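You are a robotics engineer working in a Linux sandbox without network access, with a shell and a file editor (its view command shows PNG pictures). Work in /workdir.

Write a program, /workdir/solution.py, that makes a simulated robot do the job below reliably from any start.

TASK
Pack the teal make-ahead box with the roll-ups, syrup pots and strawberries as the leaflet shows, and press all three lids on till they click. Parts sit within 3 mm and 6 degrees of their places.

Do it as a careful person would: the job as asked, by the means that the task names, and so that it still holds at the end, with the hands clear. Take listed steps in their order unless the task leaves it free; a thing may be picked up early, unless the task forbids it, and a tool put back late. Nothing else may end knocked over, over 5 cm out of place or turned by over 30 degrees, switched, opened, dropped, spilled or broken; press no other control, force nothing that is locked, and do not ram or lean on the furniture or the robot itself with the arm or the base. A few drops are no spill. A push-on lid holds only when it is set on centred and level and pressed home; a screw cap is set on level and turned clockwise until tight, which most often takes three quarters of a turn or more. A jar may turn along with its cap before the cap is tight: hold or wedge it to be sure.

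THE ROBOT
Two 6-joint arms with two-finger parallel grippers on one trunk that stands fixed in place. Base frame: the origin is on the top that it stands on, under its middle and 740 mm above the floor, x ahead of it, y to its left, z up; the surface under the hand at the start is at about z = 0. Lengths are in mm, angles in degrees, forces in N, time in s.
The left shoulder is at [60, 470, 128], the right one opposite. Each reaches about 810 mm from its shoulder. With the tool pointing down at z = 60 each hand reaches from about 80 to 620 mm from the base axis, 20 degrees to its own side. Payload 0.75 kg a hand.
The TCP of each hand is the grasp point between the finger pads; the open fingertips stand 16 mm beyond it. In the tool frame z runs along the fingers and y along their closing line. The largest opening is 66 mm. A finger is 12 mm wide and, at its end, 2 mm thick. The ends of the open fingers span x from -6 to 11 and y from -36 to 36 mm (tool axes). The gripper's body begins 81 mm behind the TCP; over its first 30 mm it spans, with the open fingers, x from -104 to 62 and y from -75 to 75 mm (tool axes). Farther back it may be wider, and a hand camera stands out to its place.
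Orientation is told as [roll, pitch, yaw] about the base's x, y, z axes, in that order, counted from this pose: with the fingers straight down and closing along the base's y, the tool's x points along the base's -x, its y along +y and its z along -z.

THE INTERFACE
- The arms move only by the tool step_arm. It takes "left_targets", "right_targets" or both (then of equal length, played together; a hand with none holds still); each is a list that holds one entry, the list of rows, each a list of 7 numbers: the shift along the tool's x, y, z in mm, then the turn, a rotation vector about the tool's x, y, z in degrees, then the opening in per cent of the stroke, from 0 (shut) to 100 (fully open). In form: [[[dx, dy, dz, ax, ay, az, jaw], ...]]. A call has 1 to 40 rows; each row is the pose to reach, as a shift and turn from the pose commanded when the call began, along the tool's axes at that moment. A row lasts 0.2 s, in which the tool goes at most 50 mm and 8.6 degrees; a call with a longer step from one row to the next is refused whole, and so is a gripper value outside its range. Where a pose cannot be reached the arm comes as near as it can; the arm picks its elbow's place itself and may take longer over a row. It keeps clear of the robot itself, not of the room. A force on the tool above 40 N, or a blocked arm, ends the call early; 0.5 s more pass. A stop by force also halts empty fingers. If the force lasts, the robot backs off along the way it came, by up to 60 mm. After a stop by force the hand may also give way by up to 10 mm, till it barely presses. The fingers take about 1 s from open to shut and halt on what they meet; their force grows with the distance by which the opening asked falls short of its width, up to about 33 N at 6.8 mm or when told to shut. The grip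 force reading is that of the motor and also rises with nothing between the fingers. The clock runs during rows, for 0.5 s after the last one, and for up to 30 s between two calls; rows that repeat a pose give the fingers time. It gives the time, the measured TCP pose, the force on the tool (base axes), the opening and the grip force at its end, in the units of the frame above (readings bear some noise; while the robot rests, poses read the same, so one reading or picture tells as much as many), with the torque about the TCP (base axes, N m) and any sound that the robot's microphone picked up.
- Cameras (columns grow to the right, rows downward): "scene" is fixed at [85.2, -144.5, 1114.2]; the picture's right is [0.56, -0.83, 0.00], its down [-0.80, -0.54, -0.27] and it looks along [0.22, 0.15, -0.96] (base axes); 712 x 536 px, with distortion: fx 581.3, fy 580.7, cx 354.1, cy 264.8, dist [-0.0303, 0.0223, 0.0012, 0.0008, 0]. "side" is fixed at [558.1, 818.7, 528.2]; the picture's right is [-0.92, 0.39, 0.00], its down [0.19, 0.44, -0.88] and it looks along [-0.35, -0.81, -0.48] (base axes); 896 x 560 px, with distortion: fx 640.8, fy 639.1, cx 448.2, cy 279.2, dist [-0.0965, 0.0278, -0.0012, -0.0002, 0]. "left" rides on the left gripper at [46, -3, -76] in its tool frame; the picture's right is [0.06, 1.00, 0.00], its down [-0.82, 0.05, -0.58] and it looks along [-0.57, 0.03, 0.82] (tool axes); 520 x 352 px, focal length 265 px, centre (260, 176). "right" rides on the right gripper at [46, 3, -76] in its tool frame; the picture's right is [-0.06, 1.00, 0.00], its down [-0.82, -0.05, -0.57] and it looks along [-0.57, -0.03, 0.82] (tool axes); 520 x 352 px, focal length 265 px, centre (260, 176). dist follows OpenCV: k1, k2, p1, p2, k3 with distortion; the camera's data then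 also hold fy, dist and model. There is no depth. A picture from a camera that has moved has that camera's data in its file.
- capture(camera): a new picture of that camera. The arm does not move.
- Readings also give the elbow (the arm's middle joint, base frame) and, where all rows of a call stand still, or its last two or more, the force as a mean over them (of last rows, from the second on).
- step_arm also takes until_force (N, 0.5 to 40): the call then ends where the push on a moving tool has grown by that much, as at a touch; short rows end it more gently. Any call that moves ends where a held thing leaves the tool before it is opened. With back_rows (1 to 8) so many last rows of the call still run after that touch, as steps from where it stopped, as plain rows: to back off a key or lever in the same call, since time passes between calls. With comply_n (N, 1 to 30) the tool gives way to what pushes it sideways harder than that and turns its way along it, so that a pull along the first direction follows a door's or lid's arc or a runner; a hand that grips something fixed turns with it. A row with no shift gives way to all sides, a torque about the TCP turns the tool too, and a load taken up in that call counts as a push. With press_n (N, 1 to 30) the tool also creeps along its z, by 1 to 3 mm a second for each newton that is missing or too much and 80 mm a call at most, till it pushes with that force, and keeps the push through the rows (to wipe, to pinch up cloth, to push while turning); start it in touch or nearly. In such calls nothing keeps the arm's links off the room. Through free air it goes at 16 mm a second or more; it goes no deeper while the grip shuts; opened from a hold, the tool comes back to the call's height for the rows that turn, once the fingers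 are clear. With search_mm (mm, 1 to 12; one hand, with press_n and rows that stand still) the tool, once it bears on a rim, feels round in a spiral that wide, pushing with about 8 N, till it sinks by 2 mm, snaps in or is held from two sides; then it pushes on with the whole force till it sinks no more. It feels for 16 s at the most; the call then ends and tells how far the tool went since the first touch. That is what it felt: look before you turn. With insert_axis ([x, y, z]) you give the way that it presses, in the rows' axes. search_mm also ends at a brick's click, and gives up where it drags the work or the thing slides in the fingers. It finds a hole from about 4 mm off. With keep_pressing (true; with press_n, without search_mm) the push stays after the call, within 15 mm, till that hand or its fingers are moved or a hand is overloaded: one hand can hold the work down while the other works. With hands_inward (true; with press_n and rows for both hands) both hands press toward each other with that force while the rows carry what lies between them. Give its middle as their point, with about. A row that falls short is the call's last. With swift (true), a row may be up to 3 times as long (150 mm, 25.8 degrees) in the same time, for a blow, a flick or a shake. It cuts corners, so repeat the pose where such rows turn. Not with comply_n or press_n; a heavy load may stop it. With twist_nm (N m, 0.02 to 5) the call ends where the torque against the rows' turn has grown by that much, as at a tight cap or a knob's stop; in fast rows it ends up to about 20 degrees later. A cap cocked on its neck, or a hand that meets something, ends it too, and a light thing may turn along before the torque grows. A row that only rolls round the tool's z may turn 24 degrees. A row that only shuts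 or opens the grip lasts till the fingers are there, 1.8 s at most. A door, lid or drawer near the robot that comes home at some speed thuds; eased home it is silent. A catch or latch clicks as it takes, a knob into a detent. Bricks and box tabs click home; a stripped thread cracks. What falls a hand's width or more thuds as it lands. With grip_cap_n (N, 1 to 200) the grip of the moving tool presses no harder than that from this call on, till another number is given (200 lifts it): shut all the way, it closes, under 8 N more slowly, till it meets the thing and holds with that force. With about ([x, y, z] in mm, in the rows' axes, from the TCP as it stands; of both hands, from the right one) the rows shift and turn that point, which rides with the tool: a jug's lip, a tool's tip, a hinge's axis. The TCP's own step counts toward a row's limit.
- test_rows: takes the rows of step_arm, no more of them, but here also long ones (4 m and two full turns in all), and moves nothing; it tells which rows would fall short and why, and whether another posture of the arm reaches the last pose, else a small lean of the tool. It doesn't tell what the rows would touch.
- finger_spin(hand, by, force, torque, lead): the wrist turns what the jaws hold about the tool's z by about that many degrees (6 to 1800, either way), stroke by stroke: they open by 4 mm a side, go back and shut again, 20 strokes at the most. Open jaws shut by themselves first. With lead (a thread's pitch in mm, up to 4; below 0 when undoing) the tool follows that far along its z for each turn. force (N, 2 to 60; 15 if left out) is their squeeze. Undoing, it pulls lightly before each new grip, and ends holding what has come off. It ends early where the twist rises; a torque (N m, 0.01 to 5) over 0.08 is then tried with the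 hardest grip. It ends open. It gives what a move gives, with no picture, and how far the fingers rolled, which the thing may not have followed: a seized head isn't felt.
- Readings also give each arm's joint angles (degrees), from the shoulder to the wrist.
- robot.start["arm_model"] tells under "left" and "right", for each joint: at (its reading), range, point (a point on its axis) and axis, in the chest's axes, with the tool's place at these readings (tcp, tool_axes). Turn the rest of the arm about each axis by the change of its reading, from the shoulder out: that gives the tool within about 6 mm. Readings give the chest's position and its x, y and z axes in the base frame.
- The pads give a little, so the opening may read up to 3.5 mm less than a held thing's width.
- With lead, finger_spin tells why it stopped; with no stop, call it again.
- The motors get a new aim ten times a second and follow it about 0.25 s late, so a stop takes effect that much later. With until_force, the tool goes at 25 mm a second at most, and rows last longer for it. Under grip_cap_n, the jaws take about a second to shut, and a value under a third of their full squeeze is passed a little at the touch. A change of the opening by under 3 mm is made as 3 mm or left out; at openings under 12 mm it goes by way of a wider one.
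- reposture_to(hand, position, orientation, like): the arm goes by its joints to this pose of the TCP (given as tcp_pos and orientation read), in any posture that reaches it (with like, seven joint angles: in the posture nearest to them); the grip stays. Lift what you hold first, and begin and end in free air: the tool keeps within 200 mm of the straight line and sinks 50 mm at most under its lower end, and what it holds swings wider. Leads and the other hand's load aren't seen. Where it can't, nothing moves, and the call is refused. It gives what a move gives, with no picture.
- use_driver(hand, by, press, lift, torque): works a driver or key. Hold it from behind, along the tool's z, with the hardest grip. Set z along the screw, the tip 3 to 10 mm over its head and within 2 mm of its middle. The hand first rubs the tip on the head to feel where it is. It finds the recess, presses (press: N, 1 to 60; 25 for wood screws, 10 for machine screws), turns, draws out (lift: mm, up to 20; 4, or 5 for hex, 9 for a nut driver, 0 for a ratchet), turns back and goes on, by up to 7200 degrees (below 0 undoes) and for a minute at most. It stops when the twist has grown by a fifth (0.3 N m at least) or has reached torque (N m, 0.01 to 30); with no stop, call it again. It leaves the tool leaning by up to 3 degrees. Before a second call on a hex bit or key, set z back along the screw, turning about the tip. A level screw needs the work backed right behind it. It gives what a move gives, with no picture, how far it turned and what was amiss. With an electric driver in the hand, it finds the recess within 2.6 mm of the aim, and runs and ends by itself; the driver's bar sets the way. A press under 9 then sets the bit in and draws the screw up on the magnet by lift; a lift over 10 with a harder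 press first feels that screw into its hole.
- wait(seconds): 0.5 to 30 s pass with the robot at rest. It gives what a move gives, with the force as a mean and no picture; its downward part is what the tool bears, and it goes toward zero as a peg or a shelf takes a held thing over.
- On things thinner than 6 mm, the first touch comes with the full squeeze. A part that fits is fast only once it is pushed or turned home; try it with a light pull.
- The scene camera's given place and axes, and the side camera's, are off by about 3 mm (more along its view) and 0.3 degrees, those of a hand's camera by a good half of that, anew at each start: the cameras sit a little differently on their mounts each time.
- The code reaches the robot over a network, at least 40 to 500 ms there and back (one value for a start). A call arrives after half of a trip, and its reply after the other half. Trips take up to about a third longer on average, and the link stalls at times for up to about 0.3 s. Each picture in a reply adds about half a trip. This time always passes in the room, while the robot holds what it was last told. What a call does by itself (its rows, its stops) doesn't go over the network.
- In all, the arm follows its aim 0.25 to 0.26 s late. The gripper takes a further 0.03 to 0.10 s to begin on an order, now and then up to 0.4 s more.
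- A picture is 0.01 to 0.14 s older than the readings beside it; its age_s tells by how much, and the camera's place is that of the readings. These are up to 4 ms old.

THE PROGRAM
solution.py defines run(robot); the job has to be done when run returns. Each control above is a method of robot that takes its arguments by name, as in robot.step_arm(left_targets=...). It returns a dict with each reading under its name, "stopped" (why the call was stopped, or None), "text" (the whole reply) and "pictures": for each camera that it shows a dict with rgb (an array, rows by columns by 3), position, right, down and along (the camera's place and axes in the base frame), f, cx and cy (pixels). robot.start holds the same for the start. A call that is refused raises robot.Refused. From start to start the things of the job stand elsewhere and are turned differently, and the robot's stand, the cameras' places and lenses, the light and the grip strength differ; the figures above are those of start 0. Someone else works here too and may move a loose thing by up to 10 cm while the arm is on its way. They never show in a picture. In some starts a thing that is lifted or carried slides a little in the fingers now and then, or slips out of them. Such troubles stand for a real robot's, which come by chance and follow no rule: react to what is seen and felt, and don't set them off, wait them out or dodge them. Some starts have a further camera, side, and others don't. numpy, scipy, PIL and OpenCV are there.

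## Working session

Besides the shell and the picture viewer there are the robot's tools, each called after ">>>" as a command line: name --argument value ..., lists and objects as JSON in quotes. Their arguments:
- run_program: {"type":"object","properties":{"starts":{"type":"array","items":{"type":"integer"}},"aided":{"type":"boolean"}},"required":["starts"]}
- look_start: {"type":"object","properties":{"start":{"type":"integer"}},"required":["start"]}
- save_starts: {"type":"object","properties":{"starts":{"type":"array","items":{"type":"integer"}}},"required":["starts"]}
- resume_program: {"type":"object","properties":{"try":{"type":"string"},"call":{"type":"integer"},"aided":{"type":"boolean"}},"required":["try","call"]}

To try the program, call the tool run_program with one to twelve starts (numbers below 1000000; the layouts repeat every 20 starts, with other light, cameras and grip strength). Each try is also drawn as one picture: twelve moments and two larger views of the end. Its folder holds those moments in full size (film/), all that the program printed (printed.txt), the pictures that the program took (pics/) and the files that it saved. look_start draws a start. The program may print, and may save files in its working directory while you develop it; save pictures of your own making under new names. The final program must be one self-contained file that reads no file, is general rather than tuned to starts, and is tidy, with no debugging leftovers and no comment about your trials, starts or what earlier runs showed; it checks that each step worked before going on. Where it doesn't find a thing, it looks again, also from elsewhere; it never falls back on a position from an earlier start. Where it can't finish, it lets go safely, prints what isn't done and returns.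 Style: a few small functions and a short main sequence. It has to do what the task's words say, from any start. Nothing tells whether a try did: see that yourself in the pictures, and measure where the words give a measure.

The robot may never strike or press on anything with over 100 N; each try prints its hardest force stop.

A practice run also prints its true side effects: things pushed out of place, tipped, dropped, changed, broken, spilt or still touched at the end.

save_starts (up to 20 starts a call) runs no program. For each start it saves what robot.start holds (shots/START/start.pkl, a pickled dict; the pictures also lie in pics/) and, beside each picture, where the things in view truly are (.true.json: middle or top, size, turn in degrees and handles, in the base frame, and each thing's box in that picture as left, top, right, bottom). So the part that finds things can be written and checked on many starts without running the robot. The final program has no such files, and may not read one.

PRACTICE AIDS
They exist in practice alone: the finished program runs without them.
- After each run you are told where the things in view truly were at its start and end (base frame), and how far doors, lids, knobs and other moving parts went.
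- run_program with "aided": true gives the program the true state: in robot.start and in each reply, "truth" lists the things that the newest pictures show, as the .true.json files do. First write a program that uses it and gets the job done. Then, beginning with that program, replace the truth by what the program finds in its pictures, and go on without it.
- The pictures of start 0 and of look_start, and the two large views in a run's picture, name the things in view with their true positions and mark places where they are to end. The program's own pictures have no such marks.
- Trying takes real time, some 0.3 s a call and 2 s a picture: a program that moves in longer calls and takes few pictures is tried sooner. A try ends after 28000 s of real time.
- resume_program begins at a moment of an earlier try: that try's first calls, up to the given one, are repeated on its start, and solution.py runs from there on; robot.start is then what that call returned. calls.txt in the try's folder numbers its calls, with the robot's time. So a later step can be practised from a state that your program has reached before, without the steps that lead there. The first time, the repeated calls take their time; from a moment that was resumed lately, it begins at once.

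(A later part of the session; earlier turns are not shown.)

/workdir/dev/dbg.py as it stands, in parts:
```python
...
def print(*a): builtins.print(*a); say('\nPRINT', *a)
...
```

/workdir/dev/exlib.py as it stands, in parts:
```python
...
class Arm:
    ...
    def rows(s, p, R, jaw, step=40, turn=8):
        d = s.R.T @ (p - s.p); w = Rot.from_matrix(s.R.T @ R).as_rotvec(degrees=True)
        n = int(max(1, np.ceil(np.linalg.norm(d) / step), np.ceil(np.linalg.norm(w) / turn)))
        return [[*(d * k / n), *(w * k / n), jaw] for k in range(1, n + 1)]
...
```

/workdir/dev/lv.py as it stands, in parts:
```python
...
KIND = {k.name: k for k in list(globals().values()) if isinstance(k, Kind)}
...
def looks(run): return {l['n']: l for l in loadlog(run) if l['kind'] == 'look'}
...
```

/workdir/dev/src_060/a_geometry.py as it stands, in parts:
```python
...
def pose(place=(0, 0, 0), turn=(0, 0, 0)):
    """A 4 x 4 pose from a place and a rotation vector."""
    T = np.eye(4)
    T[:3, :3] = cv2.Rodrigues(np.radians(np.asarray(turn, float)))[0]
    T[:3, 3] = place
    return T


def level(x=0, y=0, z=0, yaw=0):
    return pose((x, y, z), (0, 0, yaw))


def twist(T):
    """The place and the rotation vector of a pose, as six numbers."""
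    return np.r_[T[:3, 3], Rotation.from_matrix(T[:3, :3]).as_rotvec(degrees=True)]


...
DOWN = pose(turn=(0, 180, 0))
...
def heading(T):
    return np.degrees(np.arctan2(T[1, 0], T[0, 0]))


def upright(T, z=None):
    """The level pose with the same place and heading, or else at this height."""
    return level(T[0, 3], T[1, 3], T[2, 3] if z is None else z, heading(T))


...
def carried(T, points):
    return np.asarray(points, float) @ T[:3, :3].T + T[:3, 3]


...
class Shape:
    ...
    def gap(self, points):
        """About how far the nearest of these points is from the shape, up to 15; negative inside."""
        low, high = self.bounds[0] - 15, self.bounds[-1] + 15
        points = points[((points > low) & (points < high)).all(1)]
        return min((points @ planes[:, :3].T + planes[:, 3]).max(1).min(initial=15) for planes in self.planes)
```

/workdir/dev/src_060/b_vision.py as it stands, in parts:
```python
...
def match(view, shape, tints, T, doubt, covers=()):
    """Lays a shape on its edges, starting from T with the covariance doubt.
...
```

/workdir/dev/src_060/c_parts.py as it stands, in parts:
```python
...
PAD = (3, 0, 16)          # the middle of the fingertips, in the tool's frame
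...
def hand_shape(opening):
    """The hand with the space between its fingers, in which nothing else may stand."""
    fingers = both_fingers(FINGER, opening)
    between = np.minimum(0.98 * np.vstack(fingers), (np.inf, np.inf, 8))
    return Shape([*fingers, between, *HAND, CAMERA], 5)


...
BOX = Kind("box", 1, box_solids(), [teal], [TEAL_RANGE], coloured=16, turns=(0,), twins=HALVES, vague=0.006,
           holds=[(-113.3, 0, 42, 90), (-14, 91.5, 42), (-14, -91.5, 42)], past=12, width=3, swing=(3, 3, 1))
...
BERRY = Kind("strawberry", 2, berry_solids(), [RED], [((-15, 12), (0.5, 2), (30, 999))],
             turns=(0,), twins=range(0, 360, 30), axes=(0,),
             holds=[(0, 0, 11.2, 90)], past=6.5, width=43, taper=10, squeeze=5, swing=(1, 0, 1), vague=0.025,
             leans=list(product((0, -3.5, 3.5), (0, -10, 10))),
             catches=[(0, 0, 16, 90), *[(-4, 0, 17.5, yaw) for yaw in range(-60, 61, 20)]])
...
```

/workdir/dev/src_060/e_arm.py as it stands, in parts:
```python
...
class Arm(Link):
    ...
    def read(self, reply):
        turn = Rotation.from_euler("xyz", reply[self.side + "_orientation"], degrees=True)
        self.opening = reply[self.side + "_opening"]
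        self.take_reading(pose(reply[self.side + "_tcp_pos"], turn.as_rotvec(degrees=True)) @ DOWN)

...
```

```bash
cd /workdir && cat > dev/fish.py <<'E'
import sys; sys.argv=['x']
exec(open('/workdir/dev/lv.py').read().split("if __name__")[0])
L = looks('062_start202'); l = L[228]
things = [(KIND[n], T) for n, T, *_ in l['things']]
box = next(T for k, T in things if k is BOX)
berries = [T for k, T in things if k is BERRY]
b = min(berries, key=lambda T: (inv(box) @ T)[1, 3]); print(twist(inv(box) @ b))
def gaps(tool, jaw):
    shape = hand_shape(round(jaw)); out = {}
    for k, T in things:
        if T is b: continue
        there = inv(T) @ tool
        g = min(k.body.gap(carried(there, shape.points)), shape.gap(carried(inv(there), k.body.points)))
        if g < 4: out[k.name] = round(min(g, out.get(k.name, 9)), 1)
    return out
for hold in [(0, 0, 16, 90), (0,0,18,90), (0,0,20,90)]:
  for lean in [(0, 0), (0, -12), (0, 12), (-6,0), (6,0), (-12,0), (12,0)]:
    for spin in (0,):
        grip = level(*hold) @ level(yaw=spin) @ pose(turn=(*lean, 0)) @ DOWN @ pose((-PAD[0], 0, BERRY.past - PAD[2]))
        tool = upright(b) @ grip
        print(hold, lean, spin, 'tips', carried(inv(box) @ tool, PAD).round(1), [(j, gaps(tool, j)) for j in (47, 52, 55)])
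E
python3 dev/fish.py
```

```text
[ 33.79 -47.34   4.52   0.52  -0.95  86.27]
(0, 0, 16, 90) (0, 0) 0 tips [ 33.8 -47.3  14. ] [(47, {'box': np.float64(-0.5), 'long divider': np.float64(1.4), 'short divider': np.float64(3.1)}), (52, {'box': np.float64(-2.7), 'long divider': np.float64(1.3), 'short divider': np.float64(1.1)}), (55, {'box': np.float64(-4.1), 'long divider': np.float64(1.8), 'short divider': np.float64(-0.3)})]
(0, 0, 16, 90) (0, -12) 0 tips [ 32.5 -47.2  14.2] [(47, {'box': np.float64(-2.3), 'short divider': np.float64(3.7)}), (52, {'box': np.float64(-4.3), 'short divider': np.float64(1.7)}), (55, {'box': np.float64(-5.8), 'short divider': np.float64(0.7)})]
(0, 0, 16, 90) (0, 12) 0 tips [ 35.2 -47.4  14.2] [(47, {'box': np.float64(-1.1), 'long divider': np.float64(-5.6), 'short divider': np.float64(1.5)}), (52, {'box': np.float64(-3.0), 'long divider': np.float64(-5.7), 'short divider': np.float64(-0.9)}), (55, {'box': np.float64(-3.5), 'long divider': np.float64(-5.7), 'short divider': np.float64(-2.3)})]
(0, 0, 16, 90) (-6, 0) 0 tips [ 33.9 -46.6  14.1] [(47, {'box': np.float64(-5.2), 'long divider': np.float64(0.2)}), (52, {'box': np.float64(-7.5), 'long divider': np.float64(0.2)}), (55, {'box': np.float64(-8.8), 'long divider': np.float64(0.2)})]
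(0, 0, 16, 90) (6, 0) 0 tips [ 33.8 -48.   14.1] [(47, {'box': np.float64(0.1), 'long divider': np.float64(3.3), 'short divider': np.float64(-1.4)}), (52, {'box': np.float64(-1.4), 'long divider': np.float64(3.4), 'short divider': np.float64(-3.6)}), (55, {'box': np.float64(-1.4), 'long divider': np.float64(3.3), 'short divider': np.float64(-4.9)})]
(0, 0, 16, 90) (-12, 0) 0 tips [ 33.9 -46.   14.2] [(47, {'box': np.float64(-9.9), 'long divider': np.float64(-1.3)}), (52, {'box': np.float64(-11.7), 'long divider': np.float64(-1.3)}), (55, {'box': np.float64(-13.1), 'long divider': np.float64(-1.3)})]
(0, 0, 16, 90) (12, 0) 0 tips [ 33.7 -48.7  14.2] [(47, {'box': np.float64(-0.7), 'long divider': np.float64(2.3), 'short divider': np.float64(-6.1)}), (52, {'box': np.float64(-1.1), 'long divider': np.float64(2.0), 'short divider': np.float64(-8.3)}), (55, {'box': np.float64(-1.6), 'long divider': np.float64(2.1), 'short divider': np.float64(-9.2)})]
(0, 0, 18, 90) (0, 0) 0 tips [ 33.8 -47.3  16. ] [(47, {'box': np.float64(0.4), 'long divider': np.float64(2.1), 'short divider': np.float64(3.2)}), (52, {'box': np.float64(-1.9), 'long divider': np.float64(2.0), 'short divider': np.float64(1.9)}), (55, {'box': np.float64(-3.3), 'long divider': np.float64(1.9), 'short divider': np.float64(0.5)})]
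(0, 0, 18, 90) (0, -12) 0 tips [ 32.5 -47.2  16.2] [(47, {'box': np.float64(-1.4)}), (52, {'box': np.float64(-3.7), 'short divider': np.float64(2.2)}), (55, {'box': np.float64(-5.1), 'short divider': np.float64(1.4)})]
(0, 0, 18, 90) (0, 12) 0 tips [ 35.2 -47.4  16.2] [(47, {'box': np.float64(-0.3), 'long divider': np.float64(-4.4), 'short divider': np.float64(1.9)}), (52, {'box': np.float64(-2.0), 'long divider': np.float64(-4.6), 'short divider': np.float64(-0.2)}), (55, {'box': np.float64(-2.8), 'long divider': np.float64(-4.6), 'short divider': np.float64(-1.6)})]
(0, 0, 18, 90) (-6, 0) 0 tips [ 33.9 -46.6  16.1] [(47, {'box': np.float64(-4.4), 'long divider': np.float64(0.9)}), (52, {'box': np.float64(-6.8), 'long divider': np.float64(0.9)}), (55, {'box': np.float64(-8.1), 'long divider': np.float64(0.9)})]
(0, 0, 18, 90) (6, 0) 0 tips [ 33.8 -48.   16.1] [(47, {'box': np.float64(1.0), 'long divider': np.float64(3.6), 'short divider': np.float64(-0.5)}), (52, {'box': np.float64(0.1), 'long divider': np.float64(3.4), 'short divider': np.float64(-2.6)}), (55, {'box': np.float64(-0.1), 'long divider': np.float64(3.3), 'short divider': np.float64(-4.0)})]
(0, 0, 18, 90) (-12, 0) 0 tips [ 33.9 -46.   16.2] [(47, {'box': np.float64(-9.3), 'long divider': np.float64(-0.5)}), (52, {'box': np.float64(-10.8), 'long divider': np.float64(-0.5)}), (55, {'box': np.float64(-12.2), 'long divider': np.float64(-0.5)})]
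(0, 0, 18, 90) (12, 0) 0 tips [ 33.8 -48.7  16.2] [(47, {'box': np.float64(0.4), 'long divider': np.float64(3.0), 'short divider': np.float64(-5.1)}), (52, {'box': np.float64(-1.0), 'long divider': np.float64(3.2), 'short divider': np.float64(-7.3)}), (55, {'box': np.float64(-1.4), 'long divider': np.float64(3.3), 'short divider': np.float64(-8.8)})]
(0, 0, 20, 90) (0, 0) 0 tips [ 33.9 -47.3  18. ] [(47, {'box': np.float64(1.1), 'long divider': np.float64(3.4)}), (52, {'box': np.float64(-1.1), 'long divider': np.float64(3.2), 'short divider': np.float64(2.6)}), (55, {'box': np.float64(-2.5), 'long divider': np.float64(3.1), 'short divider': np.float64(1.1)})]
(0, 0, 20, 90) (0, -12) 0 tips [ 32.5 -47.2  18.2] [(47, {'box': np.float64(-0.8)}), (52, {'box': np.float64(-3.1), 'short divider': np.float64(3.2)}), (55, {'box': np.float64(-4.1), 'short divider': np.float64(1.7)})]
(0, 0, 20, 90) (0, 12) 0 tips [ 35.2 -47.4  18.2] [(47, {'box': np.float64(0.5), 'long divider': np.float64(-3.3), 'short divider': np.float64(2.7)}), (52, {'box': np.float64(-1.0), 'long divider': np.float64(-3.5), 'short divider': np.float64(0.3)}), (55, {'box': np.float64(-1.9), 'long divider': np.float64(-3.5), 'short divider': np.float64(-0.8)})]
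(0, 0, 20, 90) (-6, 0) 0 tips [ 33.9 -46.6  18.1] [(47, {'box': np.float64(-3.6), 'long divider': np.float64(1.3)}), (52, {'box': np.float64(-5.9), 'long divider': np.float64(1.7)}), (55, {'box': np.float64(-7.1), 'long divider': np.float64(1.7)})]
(0, 0, 20, 90) (6, 0) 0 tips [ 33.8 -48.   18.1] [(47, {'box': np.float64(2.2), 'short divider': np.float64(0.5)}), (52, {'box': np.float64(2.1), 'short divider': np.float64(-1.6)}), (55, {'box': np.float64(1.9), 'long divider': np.float64(3.9), 'short divider': np.float64(-3.0)})]
(0, 0, 20, 90) (-12, 0) 0 tips [ 33.9 -46.   18.2] [(47, {'box': np.float64(-8.3), 'long divider': np.float64(0.2)}), (52, {'box': np.float64(-9.8), 'long divider': np.float64(0.2)}), (55, {'box': np.float64(-11.2), 'long divider': np.float64(0.2)})]
(0, 0, 20, 90) (12, 0) 0 tips [ 33.8 -48.7  18.2] [(47, {'box': np.float64(1.6), 'long divider': np.float64(3.4), 'short divider': np.float64(-4.1)}), (52, {'box': np.float64(-0.5), 'long divider': np.float64(3.2), 'short divider': np.float64(-6.2)}), (55, {'box': np.float64(-0.9), 'long divider': np.float64(3.3), 'short divider': np.float64(-7.6)})]
```

```bash
cd /workdir && cat > dev/fish.py <<'E'
import sys; sys.argv=['x']
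exec(open('/workdir/dev/lv.py').read().split("if __name__")[0])
L = looks('062_start202'); l = L[228]
things = [(KIND[n], T) for n, T, *_ in l['things']]
box = next(T for k, T in things if k is BOX)
berries = [T for k, T in things if k is BERRY]
b = min(berries, key=lambda T: (inv(box) @ T)[1, 3]); print(twist(inv(box) @ b), twist(box))
print('tool in berry', (inv(upright(b)) @ l['arms']['left'][0]).round(2))
def gaps(tool, jaw):
    shape = hand_shape(round(jaw)); out = {}
    for k, T in things:
        if T is b: continue
        there = inv(T) @ tool
        g = min(k.body.gap(carried(there, shape.points)), shape.gap(carried(inv(there), k.body.points)))
        if g < 4: out[k.name[:5]] = float(round(min(g, out.get(k.name, 9)), 1))
    return out
for hold in [(0, 0, 16, 90), (0,0,19,90)]:
  for lean in [(0, 0), (0, -12), (0, 12), (-6,0), (6,0), (-12,0), (12,0), (-5,-6), (5,-6)]:
    for spin in (180,):
        grip = level(*hold) @ level(yaw=spin) @ pose(turn=(*lean, 0)) @ DOWN @ pose((-PAD[0], 0, BERRY.past - PAD[2]))
        tool = upright(b) @ grip
        print(hold, lean, spin, 'tips', carried(inv(box) @ tool, PAD).round(1), round(heading(tool)), tool[:3,2].round(2), [(j, gaps(tool, j)) for j in (47, 52, 55)])
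E
python3 dev/fish.py
```

```text
[ 33.79 -47.34   4.52   0.52  -0.95  86.27] [189.56  76.26  -0.3   -0.11  -0.3  -90.12]
tool in berry [[-0.    1.   -0.    0.25]
 [ 0.98  0.   -0.21  6.9 ]
 [-0.21 -0.   -0.98 54.82]
 [ 0.    0.    0.    1.  ]]
(0, 0, 16, 90) (0, 0) 180 tips [ 33.8 -47.3  14. ] 86 [-0. -0. -1.] [(47, {'box': -0.7, 'long ': 3.6, 'short': 3.4}), (52, {'box': -3.0, 'long ': 3.4, 'short': 1.2}), (55, {'box': -4.3, 'long ': 3.3, 'short': 0.1})]
(0, 0, 16, 90) (0, -12) 180 tips [ 35.2 -47.4  14.2] 86 [-0.01 -0.21 -0.98] [(47, {'box': -0.4, 'long ': -3.2, 'short': 1.7}), (52, {'box': -1.9, 'long ': -3.3, 'short': -0.5}), (55, {'box': -3.1, 'long ': -3.5, 'short': -1.7})]
(0, 0, 16, 90) (0, 12) 180 tips [ 32.5 -47.2  14.2] 86 [ 0.01  0.21 -0.98] [(47, {'box': -2.7, 'pot l': 1.9, 'short': 3.8}), (52, {'box': -4.7, 'pot l': 1.9, 'short': 1.9}), (55, {'box': -6.1, 'pot l': 1.9, 'short': 0.6})]
(0, 0, 16, 90) (-6, 0) 180 tips [ 33.8 -48.   14.1] 86 [-0.1   0.01 -0.99] [(47, {'box': -0.0, 'short': -1.0}), (52, {'box': -1.4, 'short': -3.4}), (55, {'box': -1.4, 'short': -4.8})]
(0, 0, 16, 90) (6, 0) 180 tips [ 33.9 -46.6  14.1] 86 [ 0.1  -0.01 -0.99] [(47, {'box': -5.4, 'long ': 2.5}), (52, {'box': -7.6, 'long ': 2.8}), (55, {'box': -9.0, 'long ': 2.8})]
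(0, 0, 16, 90) (-12, 0) 180 tips [ 33.7 -48.7  14.2] 86 [-0.21  0.01 -0.98] [(47, {'box': -0.7, 'short': -5.9}), (52, {'box': -1.2, 'short': -8.1}), (55, {'box': -1.6, 'short': -9.2})]
(0, 0, 16, 90) (12, 0) 180 tips [ 33.9 -46.   14.2] 86 [ 0.21 -0.01 -0.98] [(47, {'box': -9.9, 'long ': 1.6}), (52, {'box': -11.9, 'long ': 1.6}), (55, {'box': -13.3, 'long ': 1.6})]
(0, 0, 16, 90) (-5, -6) 180 tips [ 34.5 -47.9  14.1] 86 [-0.09 -0.1  -0.99] [(47, {'box': -0.2, 'long ': 1.8, 'short': -1.2}), (52, {'box': -1.3, 'long ': 1.7, 'short': -3.3}), (55, {'box': -1.3, 'long ': 1.7, 'short': -4.7})]
(0, 0, 16, 90) (5, -6) 180 tips [ 34.5 -46.8  14.1] 86 [ 0.08 -0.11 -0.99] [(47, {'box': -3.9, 'long ': -0.9}), (52, {'box': -6.2, 'long ': -0.9, 'short': 3.6}), (55, {'box': -7.6, 'long ': -0.9, 'short': 3.2})]
(0, 0, 19, 90) (0, 0) 180 tips [ 33.8 -47.3  17. ] 86 [-0. -0. -1.] [(47, {'box': 0.4}), (52, {'box': -1.9, 'short': 2.7}), (55, {'box': -3.1, 'short': 1.3})]
(0, 0, 19, 90) (0, -12) 180 tips [ 35.2 -47.4  17.2] 86 [-0.01 -0.21 -0.98] [(47, {'box': 1.0, 'long ': -1.7, 'short': 3.0}), (52, {'box': -0.8, 'long ': -1.9, 'short': 0.6}), (55, {'box': -2.2, 'long ': -2.0, 'short': -0.4})]
(0, 0, 19, 90) (0, 12) 180 tips [ 32.5 -47.2  17.2] 86 [ 0.01  0.21 -0.98] [(47, {'box': -1.8, 'pot l': 3.8}), (52, {'box': -3.8, 'pot l': 3.8, 'short': 2.6}), (55, {'box': -4.9, 'pot l': 3.8, 'short': 1.7})]
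(0, 0, 19, 90) (-6, 0) 180 tips [ 33.8 -48.   17.1] 86 [-0.1   0.01 -0.99] [(47, {'box': 1.4, 'short': 0.4}), (52, {'box': 1.1, 'short': -1.9}), (55, {'box': 0.9, 'short': -3.3})]
(0, 0, 19, 90) (6, 0) 180 tips [ 33.9 -46.6  17.1] 86 [ 0.1  -0.01 -0.99] [(47, {'box': -4.2, 'long ': 3.3}), (52, {'box': -6.4, 'long ': 3.2}), (55, {'box': -7.8, 'long ': 3.7})]
(0, 0, 19, 90) (-12, 0) 180 tips [ 33.8 -48.7  17.2] 86 [-0.21  0.01 -0.98] [(47, {'box': 0.9, 'short': -4.4}), (52, {'box': -1.0, 'short': -6.7}), (55, {'box': -1.4, 'short': -8.0})]
(0, 0, 19, 90) (12, 0) 180 tips [ 33.9 -46.   17.2] 86 [ 0.21 -0.01 -0.98] [(47, {'box': -8.9, 'long ': 2.5}), (52, {'box': -10.4, 'long ': 2.5}), (55, {'box': -11.9, 'long ': 2.5})]
(0, 0, 19, 90) (-5, -6) 180 tips [ 34.5 -47.9  17.1] 86 [-0.09 -0.1  -0.99] [(47, {'box': 1.4, 'long ': 2.3, 'short': 0.3}), (52, {'box': 1.1, 'long ': 2.4, 'short': -2.0}), (55, {'box': 0.9, 'long ': 2.5, 'short': -3.3})]
(0, 0, 19, 90) (5, -6) 180 tips [ 34.6 -46.8  17.1] 86 [ 0.08 -0.11 -0.99] [(47, {'box': -2.7, 'long ': 0.3}), (52, {'box': -5.0, 'long ': 0.3}), (55, {'box': -6.3, 'long ': 0.3, 'short': 3.7})]
```

```bash
cd /workdir && grep -h "PRINT Setback" runs/0[4-6]*/trace.txt | sed -E 's/[0-9.]+/N/g' | cut -c1-120 | sort | uniq -c | sort -rn | head -30; ls -d runs/0[4-6]* | wc -l; ls runs/0[4-6]*/trace.txt | wc -l; du -sh runs; df -h /workdir | tail -1
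```

```text
     39 PRINT Setback: the fingers do not get round the strawberry
     38 PRINT Setback: stopped in row N (left hand): the held thing left the tool; the commanded pose is now the measured one
     33 PRINT Setback: DROPPED from N
     23 PRINT Setback: the long divider is not where it was
     22 PRINT Setback: the box is not where it was
     18 PRINT Setback: the strawberry is not where it was
     18 PRINT Setback: stopped in row N (right hand): the held thing left the tool; the commanded pose is now the measured one
     15 PRINT Setback: the roll-up has tipped in the fingers
     13 PRINT Setback: stopped in row N (left hand): the force on the tool changed by as much as was asked; the commanded pose n
     12 PRINT Setback: the strawberry is not between the fingers
     10 PRINT Setback: stopped in row N (right hand): the force on the tool changed by as much as was asked; the commanded pose 
      9 PRINT Setback: the roll-up is not where it was
      8 PRINT Setback: the pot lid is not where it was
      8 PRINT Setback: stopped in row N (right hand): the arm was blocked (upper arm on something outside); the commanded pose i
      7 PRINT Setback: the syrup pot is not where it was
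      5 PRINT Setback: the left hand falls short
      4 PRINT Setback: the long divider is not between the fingers
      4 PRINT Setback stopped in row N (left hand): the held thing left the tool; the commanded pose is now the measured one
      3 PRINT Setback: the short divider does not go in
      3 PRINT Setback: the roll-up is not between the fingers
      3 PRINT Setback: the pot lid is not between the fingers
      2 PRINT Setback: the syrup pot goes in beside its slot
      2 PRINT Setback: the rack is not where it was
      2 PRINT Setback: the long divider does not go in
      2 PRINT Setback the strawberry is not where it was
      1 PRINT Setback: the short divider goes in beside its slot
      1 PRINT Setback: the roll-up does not go in
      1 PRINT Setback: the long divider has tipped in the fingers
      1 PRINT Setback: the fingers do not get round the short divider
      1 PRINT Setback: the fingers do not get round the roll-up
188
175
35G	runs
/dev/vda        252G   40G   43G  49% /
```

```bash
cd /workdir && cat > dev/slips.py <<'E'
import glob, re, sys, collections
count = collections.Counter(); rows = []
for f in sorted(glob.glob('/workdir/runs/0[3-6]*/trace.txt')):
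    lines = open(f).read().split('\n'); cur = None; step = None; last = ''
    for i, l in enumerate(lines):
        m = re.match(r'-- (\w+) (.*?)( left| right| box left| box right)?$', l)
        if m:
            step = m.group(1)
            if step != 'recover': cur = m.group(2); st = step
        if l.startswith('  #'): last = l
        if l.startswith('PRINT Setback') and ('left the' in l or 'leaves' in l or 'slip' in l or 'between the fingers' in l or 'no longer' in l):
            count[cur] += 1; rows.append((f.split('/')[-2], i, cur, st, last[:60]))
print(count)
for r in rows:
    if 'straw' in (r[2] or '') or 'syrup' in (r[2] or ''): print(r)
E
python3 dev/slips.py
```

```text
Counter({'strawberry': 62, 'syrup pot': 7, 'roll-up': 7, 'long divider': 5, 'pot lid': 5, 'box': 5, 'box lid': 4, 'rack': 4})
('030_start60', 465, 'syrup pot', 'carry', '  #374 t=734 l (274.4 408.5 68.9 | 149.8 tilt 0.1) o9.8 F[0.')
('030_start60', 668, 'strawberry', 'carry', '  #532 t=1074 l (151.8 -36.4 52.9 | 90.8 tilt 0.2) o30.2 F[0')
('030_start65', 409, 'syrup pot', 'carry', '  #328 t=547 l (257.9 334.4 118.5 | 119.9 tilt 0.3) o34.6 F[')
('032_start60', 678, 'strawberry', 'grasp', '  #538 t=1040 l (258.6 260.8 43.0 | 0.5 tilt 0.3) o29.9 F[0.')
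('032_start60', 702, 'strawberry', 'grasp', '  #556 t=1084 l (259.1 257.2 44.6 | 3.1 tilt 0.1) o29.0 F[0.')
('032_start60', 726, 'strawberry', 'grasp', '  #574 t=1128 l (255.4 251.7 48.4 | 8.3 tilt 0.5) o29.2 F[0.')
('032_start60', 842, 'strawberry', 'grasp', '  #661 t=1303 r (149.7 -28.1 38.6 | -92.2 tilt 0.3) o30.7 F[')
('032_start73', 624, 'strawberry', 'carry', '  #495 t=934 l (255.6 61.6 124.7 | -123.8 tilt 0.4) o28.2 F[')
('032_start73', 721, 'strawberry', 'grasp', '  #566 t=1119 l (251.3 185.8 25.8 | 20.8 tilt 11.5) o29.1 F[')
('039_start88', 610, 'strawberry', 'carry', '  #488 t=1041 l (150.2 -35.7 46.3 | 92.4 tilt 0.1) o28.8 F[-')
('043_start96', 428, 'syrup pot', 'grasp', '  #344 t=547 l (281.1 515.6 69.1 | -179.7 tilt 12.1) o27.6 F')
('045_start120', 560, 'strawberry', 'carry', '  #447 t=790 l (243.4 -36.2 122.5 | 90.6 tilt 0.3) o25.6 F[0')
('045_start120', 666, 'strawberry', 'grasp', '  #517 t=942 l (249.3 -36.7 52.1 | 104.3 tilt 12.2) o28.9 F[')
('045_start120', 794, 'strawberry', 'grasp', '  #603 t=1137 l (253.6 -26.8 52.2 | 159.3 tilt 15.6) o25.1 F')
('047_start0', 482, 'syrup pot', 'grasp', '  #382 t=683 l (270.0 410.1 68.2 | 149.3 tilt 11.8) o30.6 F[')
('047_start0', 754, 'strawberry', 'grasp', '  #594 t=1127 l (143.2 -15.5 50.8 | 168.7 tilt 16.6) o21.8 F')
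('047_start0', 863, 'strawberry', 'grasp', '  #673 t=1358 l (142.2 -32.3 56.6 | 149.2 tilt 27.0) o23.5 F')
('047_start1', 727, 'strawberry', 'grasp', '  #578 t=1048 r (244.9 -22.1 50.9 | -84.7 tilt 3.6) o27.2 F[')
('047_start1', 823, 'strawberry', 'grasp', '  #653 t=1203 l (143.6 -38.4 59.0 | 85.8 tilt 11.9) o30.3 F[')
('047_start1', 916, 'strawberry', 'grasp', '  #725 t=1381 l (157.6 -36.8 62.4 | -110.2 tilt 11.6) o19.7 ')
('047_start1', 973, 'strawberry', 'grasp', '  #766 t=1490 l (153.3 -22.0 44.5 | -115.7 tilt 0.2) o23.5 F')
('047_start1', 993, 'strawberry', 'grasp', '  #780 t=1520 l (157.0 -16.5 62.8 | -97.3 tilt 0.2) o0.3 F[-')
('047_start2', 594, 'strawberry', 'grasp', '  #475 t=982 l (241.8 37.3 67.3 | 89.9 tilt 4.0) o24.0 F[-0.')
('047_start2', 674, 'strawberry', 'grasp', '  #535 t=1112 l (145.6 36.9 54.3 | 83.7 tilt 3.3) o17.2 F[0.')
('047_start2', 697, 'strawberry', 'grasp', '  #552 t=1151 l (146.3 35.2 54.9 | 89.9 tilt 3.2) o16.4 F[0.')
('047_start3', 583, 'strawberry', 'grasp', '  #466 t=875 r (241.0 -29.3 52.1 | -82.4 tilt 3.7) o13.7 F[0')
('047_start3', 653, 'strawberry', 'grasp', '  #518 t=985 r (239.4 -29.4 51.1 | -64.0 tilt 10.6) o10.4 F[')
('047_start3', 678, 'strawberry', 'grasp', '  #537 t=1042 l (237.8 -24.2 53.9 | -90.8 tilt 0.5) o25.2 F[')
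('047_start3', 723, 'strawberry', 'grasp', '  #570 t=1130 l (240.0 -21.8 56.1 | -89.8 tilt 0.5) o29.4 F[')
('047_start4', 704, 'strawberry', 'grasp', '  #559 t=960 r (147.4 -36.0 66.6 | -77.6 tilt 3.6) o12.4 F[-')
('047_start4', 727, 'strawberry', 'grasp', '  #576 t=999 r (147.2 -32.7 53.8 | -73.3 tilt 0.5) o25.2 F[0')
('047_start4', 751, 'strawberry', 'grasp', '  #594 t=1038 r (150.5 -34.9 52.0 | -71.9 tilt 0.1) o26.6 F[')
('047_start4', 776, 'strawberry', 'grasp', '  #614 t=1092 l (147.8 -32.3 67.8 | -103.0 tilt 11.7) o10.0 ')
('047_start4', 850, 'strawberry', 'grasp', '  #673 t=1242 r (151.6 -32.2 50.2 | -103.4 tilt 10.4) o29.2 ')
('047_start5', 714, 'strawberry', 'carry', '  #563 t=963 r (235.1 -20.8 102.8 | -94.8 tilt 9.9) o30.3 F[')
('047_start5', 810, 'strawberry', 'grasp', '  #638 t=1113 r (144.5 -32.9 52.6 | -72.8 tilt 0.4) o23.7 F[')
('047_start5', 833, 'strawberry', 'grasp', '  #655 t=1151 r (146.4 -30.0 50.6 | -70.2 tilt 0.3) o25.5 F[')
('047_start5', 859, 'strawberry', 'grasp', '  #675 t=1202 l (145.5 -31.4 58.7 | -100.1 tilt 0.3) o20.0 F')
('047_start5', 884, 'strawberry', 'grasp', '  #694 t=1253 r (147.5 -32.7 67.6 | -64.0 tilt 0.3) o12.2 F[')
('047_start5', 907, 'strawberry', 'grasp', '  #711 t=1299 l (146.2 -29.7 43.8 | -117.2 tilt 12.0) o24.4 ')
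('047_start5', 928, 'strawberry', 'grasp', '  #726 t=1340 r (150.6 -30.9 61.8 | -62.0 tilt 0.5) o17.4 F[')
('047_start5', 952, 'strawberry', 'grasp', '  #744 t=1386 l (148.2 -27.8 54.1 | -90.7 tilt 0.1) o24.8 F[')
('047_start5', 976, 'strawberry', 'grasp', '  #762 t=1433 l (144.7 -32.1 44.1 | -112.4 tilt 0.1) o21.8 F')
('047_start5', 1014, 'strawberry', 'grasp', '  #788 t=1501 l (148.8 -29.4 59.3 | -124.3 tilt 12.3) o13.7 ')
('047_start5', 1058, 'strawberry', 'grasp', '  #820 t=1585 l (247.3 223.4 125.9 | 152.4 tilt 0.2) o21.5 F')
('047_start5', 1129, 'strawberry', 'grasp', '  #873 t=1704 l (151.1 -29.6 42.1 | 77.2 tilt 0.3) o24.1 F[1')
('047_start5', 1149, 'strawberry', 'grasp', '  #887 t=1734 l (149.3 -30.3 60.1 | 98.1 tilt 0.6) o0.0 F[0.')
('047_start6', 668, 'strawberry', 'grasp', '  #528 t=1111 r (238.7 -42.9 55.5 | -92.8 tilt 10.0) o0.0 F[')
('047_start6', 691, 'strawberry', 'grasp', '  #545 t=1159 r (239.6 -39.1 53.5 | -84.2 tilt 3.2) o5.1 F[-')
('047_start7', 779, 'strawberry', 'grasp', '  #620 t=1134 l (150.1 39.7 58.0 | 93.7 tilt 12.3) o16.8 F[0')
('047_start8', 667, 'strawberry', 'grasp', '  #526 t=947 r (242.2 -21.1 48.4 | -91.2 tilt 3.2) o32.9 F[-')
('047_start8', 692, 'strawberry', 'grasp', '  #545 t=991 r (239.8 -31.5 54.0 | -93.2 tilt 11.1) o25.6 F[')
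('047_start8', 720, 'strawberry', 'grasp', '  #566 t=1038 r (239.3 -20.7 68.1 | -89.3 tilt 7.6) o21.1 F[')
('047_start9', 723, 'strawberry', 'grasp', '  #547 t=996 l (242.9 32.4 69.1 | 95.5 tilt 3.7) o14.8 F[-0.')
('047_start9', 746, 'strawberry', 'grasp', '  #564 t=1036 l (243.8 33.9 57.0 | 93.7 tilt 3.4) o25.6 F[0.')
('047_start9', 769, 'strawberry', 'grasp', '  #581 t=1083 l (239.0 32.1 48.0 | 123.7 tilt 12.2) o13.0 F[')
('047_start9', 806, 'strawberry', 'grasp', '  #606 t=1143 l (242.6 42.4 60.7 | 94.7 tilt 11.6) o27.0 F[-')
('047_start9', 830, 'strawberry', 'grasp', '  #624 t=1188 l (243.3 33.3 57.2 | 112.8 tilt 11.9) o30.2 F[')
('049_start129', 669, 'strawberry', 'carry', '  #529 t=860 l (144.4 52.5 120.5 | -89.7 tilt 4.3) o24.4 F[0')
('050_start127', 472, 'syrup pot', 'carry', '  #381 t=587 l (264.4 438.2 137.4 | 149.5 tilt 12.0) o18.7 F')
('050_start133', 391, 'syrup pot', 'grasp', '  #316 t=523 l (258.0 330.7 69.2 | 59.7 tilt 12.0) o25.5 F[-')
('051_start0', 391, 'strawberry', 'grasp', '  #320 t=615 l (258.5 185.4 44.3 | 0.7 tilt 3.7) o28.9 F[0.6')
('051_start0', 412, 'strawberry', 'grasp', '  #336 t=645 r (149.3 -26.2 49.1 | -90.2 tilt 0.2) o29.2 F[0')
('051_start0', 439, 'strawberry', 'grasp', '  #358 t=689 l (257.2 179.2 46.4 | 6.1 tilt 3.6) o30.3 F[0.0')
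('051_start0', 474, 'strawberry', 'carry', '  #386 t=751 l (148.3 -29.7 49.7 | 89.7 tilt 4.4) o35.4 F[0.')
('051_start0', 569, 'strawberry', 'carry', '  #462 t=915 l (143.6 -33.2 36.7 | 90.5 tilt 11.3) o36.0 F[0')
('058_start174', 719, 'syrup pot', 'grasp', '  #605 t=1122 l (263.0 507.8 67.2 | 179.3 tilt 11.9) o31.1 F')
('059_start183', 854, 'strawberry', 'grasp', '  #668 t=1175 l (251.2 256.7 69.0 | 8.2 tilt 19.9) o21.0 F[0')
('060_start186', 720, 'strawberry', 'grasp', '  #570 t=1078 l (147.1 -38.6 38.3 | 90.3 tilt 0.7) o33.6 F[0')
```

```bash
cd /workdir && cat dev/btilt.py; for r in 058 059 060 062; do python3 dev/btilt.py $r; done 2>&1 | cut -c1-200 | head -150
```

```text
import sys; a=sys.argv[1:]; sys.argv=['x']; exec(open('/workdir/dev/lv.py').read().split("if __name__")[0])
import re
for pat in a:
  for f in sorted(glob.glob(f'/workdir/runs/{pat}*/log.pkl')):
    run=f.split('/')[-2]; L=looks(run); ns=sorted(L); seq=[]
    for n in ns:
        l=L[n]; held=[t for t in l['things'] if t[0]=='strawberry' and t[2]]
        B=[t for t in l['truth'] or [] if t['name']=='garnish strawberry']
        if held:
            P=held[0][1]; side=held[0][2]; c=[t for t in B if norm(np.array(t['centre'])-carried(P,(0,0,16)))<20]
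            box=[t for t in l['things'] if t[0]=='box'][0][1]; tb=[t for t in l['truth'] or [] if t['name']=='make-ahead box']
            if c: seq.append((n,c[0],P,l['arms'][side],inv(box)@P,tb))
        elif seq:
            P=seq[-1][2]; c=[t for t in B if norm(np.array(t['centre'])-carried(P,(0,0,16)))<20]
            if not c: continue
            T=seq[-1][4]; R=inv(upright(P))@P; t=seq[-1][1]; tool=seq[-1][3][0]; Tt=inv(upright(P))@tool
            if T[2,3]<14 and abs(T[0,3]-36)<5 and len(seq)>2:
                print(run[9:],'y%+.0f'%T[1,3],side[0],'spin%+.0f'%np.sign(Tt[1,0]),'tilts',[s[1]['tilt'] for s in seq],'believed',twist(R)[3:5].round(1),'hand',twist(inv(level(yaw=heading(Tt)))@Tt@inv(DOWN))[3:5].round(1),'z %.1f'%T[2,3],'foot',t['foot_top_z'],'o',seq[-1][3][1],'->',c[0]['tilt'],'ROLLED'*(c[0]['tilt']>7))
            seq=[]
169 y+46 l spin+1 tilts [1, 12, 12, 12, 12, 12, 12] believed [10.8  0. ] hand [-1.4  0.2] z 9.2 foot [5.0, 43.0] o 40.6 -> 0 
169 y-47 l spin-1 tilts [0, 11, 11, 12, 12, 11, 11] believed [10.8  0.1] hand [ 1.3 -0.2] z 10.2 foot [6.0, 44.0] o 40.5 -> 0 
170 y+47 l spin+1 tilts [0, 11, 11, 11, 11, 11, 11] believed [11.1  0.3] hand [1.2 0.1] z 9.8 foot [6.0, 44.0] o 41.2 -> 0 
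170 y-47 l spin+1 tilts [0, 11, 11, 10, 10, 11, 11] believed [11.4  0. ] hand [0.5 5.1] z 9.2 foot [5.0, 43.0] o 41.4 -> 0 
171 y+46 l spin-1 tilts [0, 11, 11, 11, 11, 11, 11] believed [10.9  0.3] hand [-1.4 -0.3] z 6.3 foot [2.0, 41.0] o 40.5 -> 0 
171 y-47 l spin+1 tilts [0, 11, 11, 10, 11, 11, 11] believed [11.2  0.1] hand [0.6 5. ] z 9.1 foot [5.0, 43.0] o 40.5 -> 0 
172 y+45 l spin-1 tilts [1, 11, 11, 11, 11, 11, 11] believed [11.3  0.3] hand [-1.8 -0. ] z 8.2 foot [3.0, 43.0] o 40.2 -> 0 
172 y-49 l spin+1 tilts [0, 11, 11, 11, 11, 10, 10] believed [11.1  0.1] hand [0.3 5. ] z 7.3 foot [2.0, 42.0] o 40.4 -> 0 
173 y+47 l spin-1 tilts [0, 11, 11, 11, 11, 11, 11] believed [11.2  0. ] hand [ 1.7 -0. ] z 10.2 foot [6.0, 44.0] o 40.7 -> 0 
173 y-47 l spin+1 tilts [0, 12, 12, 11, 11, 11, 11] believed [11.2  0.2] hand [0.2 5.1] z 8.9 foot [4.0, 43.0] o 40.7 -> 18 ROLLED
174 y+46 l spin+1 tilts [0, 11, 11, 11, 11, 10, 10] believed [10.8 -0. ] hand [-0.5  0.5] z 9.2 foot [5.0, 43.0] o 40.9 -> 0 
174 y-48 l spin+1 tilts [0, 11, 10, 11, 11, 10, 10] believed [10.9  0. ] hand [0.3 5.1] z 10.7 foot [7.0, 44.0] o 41.3 -> 0 
175 y+48 l spin-1 tilts [0, 11, 11, 11, 11, 10, 10] believed [10.8  0. ] hand [ 0.9 -0. ] z 7.2 foot [5.0, 43.0] o 41.2 -> 18 ROLLED
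175 y-47 l spin+1 tilts [0, 10, 10, 11, 11, 11, 11] believed [11.1  0.1] hand [1.2 5.2] z 9.0 foot [5.0, 43.0] o 40.9 -> 0 
176 y+47 l spin+1 tilts [1, 10, 10, 11, 11, 11, 11] believed [11.2 -0. ] hand [-2.2  0.5] z 9.3 foot [6.0, 43.0] o 40.6 -> 0 
176 y-47 l spin+1 tilts [0, 11, 11, 10, 10, 10, 10] believed [11.  -0.1] hand [0.7 4.9] z 10.3 foot [7.0, 44.0] o 40.7 -> 0 
177 y+46 l spin-1 tilts [0, 11, 11, 11, 11, 11, 11] believed [11.2  0.1] hand [ 2.  -0.2] z 8.4 foot [5.0, 43.0] o 41.1 -> 0 
177 y-47 l spin+1 tilts [0, 11, 11, 11, 11, 11, 11] believed [11.1  0.2] hand [1.  5.3] z 10.0 foot [6.0, 44.0] o 40.6 -> 0 
178 y+47 l spin-1 tilts [0, 11, 11, 11, 11, 11, 11] believed [10.9 -0.1] hand [ 1.1 -0.2] z 9.7 foot [6.0, 44.0] o 40.6 -> 0 
178 y-45 l spin+1 tilts [1, 11, 11, 10, 10, 11, 11] believed [11.4 -0. ] hand [1.5 4.7] z 7.8 foot [2.0, 42.0] o 40.6 -> 0 
179 y+46 l spin-1 tilts [0, 11, 11, 11, 12, 11, 11] believed [11.1 -0.1] hand [ 1.8 -6.1] z 8.0 foot [4.0, 43.0] o 40.2 -> 0 
179 y-48 l spin+1 tilts [0, 11, 11, 11, 11, 11, 11] believed [11.   0.1] hand [-1.1  0.2] z 10.2 foot [6.0, 44.0] o 40.5 -> 0 
180 y+47 l spin-1 tilts [0, 12, 12, 13, 13, 13, 13] believed [11.4 -0. ] hand [ 2.3 -5.8] z 8.1 foot [2.0, 45.0] o 38.0 -> 0 
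180 y-47 l spin+1 tilts [1, 11, 11, 11, 11, 11, 11] believed [11.   0.1] hand [-0.4  0.4] z 9.5 foot [4.0, 45.0] o 38.9 -> 0 
200 y+47 l spin-1 tilts [0, 11, 11, 11, 11, 11, 11] believed [11.2  0.1] hand [ 1.4 -0.2] z 9.0 foot [5.0, 43.0] o 40.9 -> 0 
200 y-48 l spin+1 tilts [0, 11, 11, 11, 11, 11, 11] believed [10.8  0. ] hand [0.9 5.1] z 10.3 foot [6.0, 45.0] o 41.3 -> 0 
202 y+47 l spin-1 tilts [0, 11, 11, 11, 11, 11, 11] believed [11.   0.3] hand [-1.8 -0.3] z 9.3 foot [5.0, 43.0] o 40.9 -> 0 
202 y-47 l spin+1 tilts [0, 11, 11, 11, 11, 11, 11] believed [11.1  0. ] hand [ 0.1 -4.8] z 9.2 foot [4.0, 44.0] o 40.6 -> 18 ROLLED
202 y-46 l spin+1 tilts [18, 0, 11, 11, 10, 10, 11, 11] believed [11.5  0. ] hand [1.  4.9] z 9.5 foot [6.0, 43.0] o 41.4 -> 18 ROLLED
202 y-47 l spin+1 tilts [18, 18, 0, 10, 10, 10, 10, 10, 10] believed [11.1  0.1] hand [0.2 5.2] z 9.5 foot [6.0, 43.0] o 40.8 -> 0 
203 y+46 l spin-1 tilts [0, 11, 11, 11, 11, 11, 11] believed [11.1 -0.2] hand [ 1.5 -0.7] z 8.4 foot [5.0, 43.0] o 40.3 -> 0 
203 y-47 l spin+1 tilts [0, 11, 11, 11, 11, 11, 11] believed [11.1 -0. ] hand [-0.4  0.8] z 10.0 foot [6.0, 45.0] o 40.0 -> 0 
205 y+47 l spin-1 tilts [1, 10, 10, 10, 10, 10, 10] believed [10.7 -0.2] hand [ 1.3 -0.5] z 9.7 foot [6.0, 44.0] o 40.6 -> 0 
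205 y-46 l spin+1 tilts [0, 11, 11, 11, 11, 10, 11] believed [10.7 -0.2] hand [0.8 4.7] z 8.2 foot [4.0, 42.0] o 41.2 -> 0 
208 y+47 l spin-1 tilts [0, 11, 11, 11, 11, 11, 11] believed [10.8  0.1] hand [ 1.5 -0.1] z 9.5 foot [6.0, 43.0] o 40.3 -> 0 
208 y-47 l spin+1 tilts [0, 11, 11, 11, 11, 11, 11] believed [11.2  0.4] hand [0.8 4.4] z 8.9 foot [5.0, 44.0] o 40.3 -> 0 
212 y+47 l spin-1 tilts [0, 11, 11, 11, 11, 11, 11] believed [11.5  0.2] hand [-2.1 -0.1] z 6.7 foot [3.0, 41.0] o 40.5 -> 0 
212 y-47 l spin+1 tilts [0, 11, 11, 10, 10, 10, 10] believed [10.8 -0.1] hand [0.2 4.8] z 8.9 foot [5.0, 43.0] o 40.8 -> 0 
213 y+48 l spin-1 tilts [0, 11, 11, 11, 11, 11, 11] believed [10.8 -0.1] hand [ 1.4 -6.1] z 9.0 foot [5.0, 43.0] o 40.3 -> 0 
213 y-47 l spin+1 tilts [0, 11, 11, 11, 11, 10, 10] believed [10.7 -0. ] hand [-0.3  0.6] z 10.1 foot [6.0, 44.0] o 40.3 -> 29 ROLLED
213 y-47 l spin+1 tilts [29, 0, 11, 11, 10, 10, 10, 10] believed [10.6  0.1] hand [-0.8 -0.4] z 11.2 foot [7.0, 45.0] o 40.3 -> 18 ROLLED
213 y-47 l spin+1 tilts [17, 0, 11, 11, 11, 11, 12, 12] believed [11.8  0.2] hand [-2.5  0.1] z 7.7 foot [3.0, 42.0] o 40.9 -> 0 
214 y+48 l spin+1 tilts [0, 11, 11, 11, 11, 10, 10] believed [10.7 -0.1] hand [-0.5  0.5] z 9.2 foot [6.0, 43.0] o 40.5 -> 0 
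214 y-47 l spin+1 tilts [0, 11, 11, 10, 10, 10, 10] believed [11. -0.] hand [0.7 5. ] z 7.1 foot [4.0, 41.0] o 40.7 -> 0 
215 y+47 l spin-1 tilts [0, 11, 11, 11, 11, 11, 11] believed [11.1  0.2] hand [-1.7 -0.1] z 7.8 foot [4.0, 42.0] o 40.8 -> 0 
215 y-46 l spin+1 tilts [0, 10, 10, 10, 10, 10, 10] believed [11.  0.] hand [0.8 5.1] z 7.3 foot [3.0, 41.0] o 40.8 -> 0 
216 y+47 l spin+1 tilts [2, 10, 10, 10, 10, 10, 10] believed [11.   0.1] hand [-1.1  0.4] z 9.0 foot [5.0, 43.0] o 40.0 -> 0 
216 y-47 l spin+1 tilts [1, 11, 11, 11, 10, 10, 10] believed [10.6 -0.1] hand [1. 5.] z 8.9 foot [5.0, 43.0] o 40.6 -> 0 
217 y+46 l spin-1 tilts [1, 11, 11, 11, 11, 11, 11] believed [10.8  0.1] hand [-1.4 -0. ] z 6.8 foot [4.0, 42.0] o 40.9 -> 0 
217 y-48 l spin+1 tilts [0, 11, 11, 11, 11, 10, 10] believed [10.5  0. ] hand [-0.6  0.5] z 9.4 foot [6.0, 44.0] o 40.4 -> 0 
218 y+47 l spin+1 tilts [0, 11, 11, 11, 11, 11, 11] believed [11. -0.] hand [-0.7  0.5] z 9.6 foot [6.0, 43.0] o 40.3 -> 0 
218 y-48 l spin-1 tilts [0, 8, 8, 8, 8, 8, 8] believed [11.   0.1] hand [-3.3  5.5] z 9.1 foot [6.0, 43.0] o 41.4 -> 0 
```

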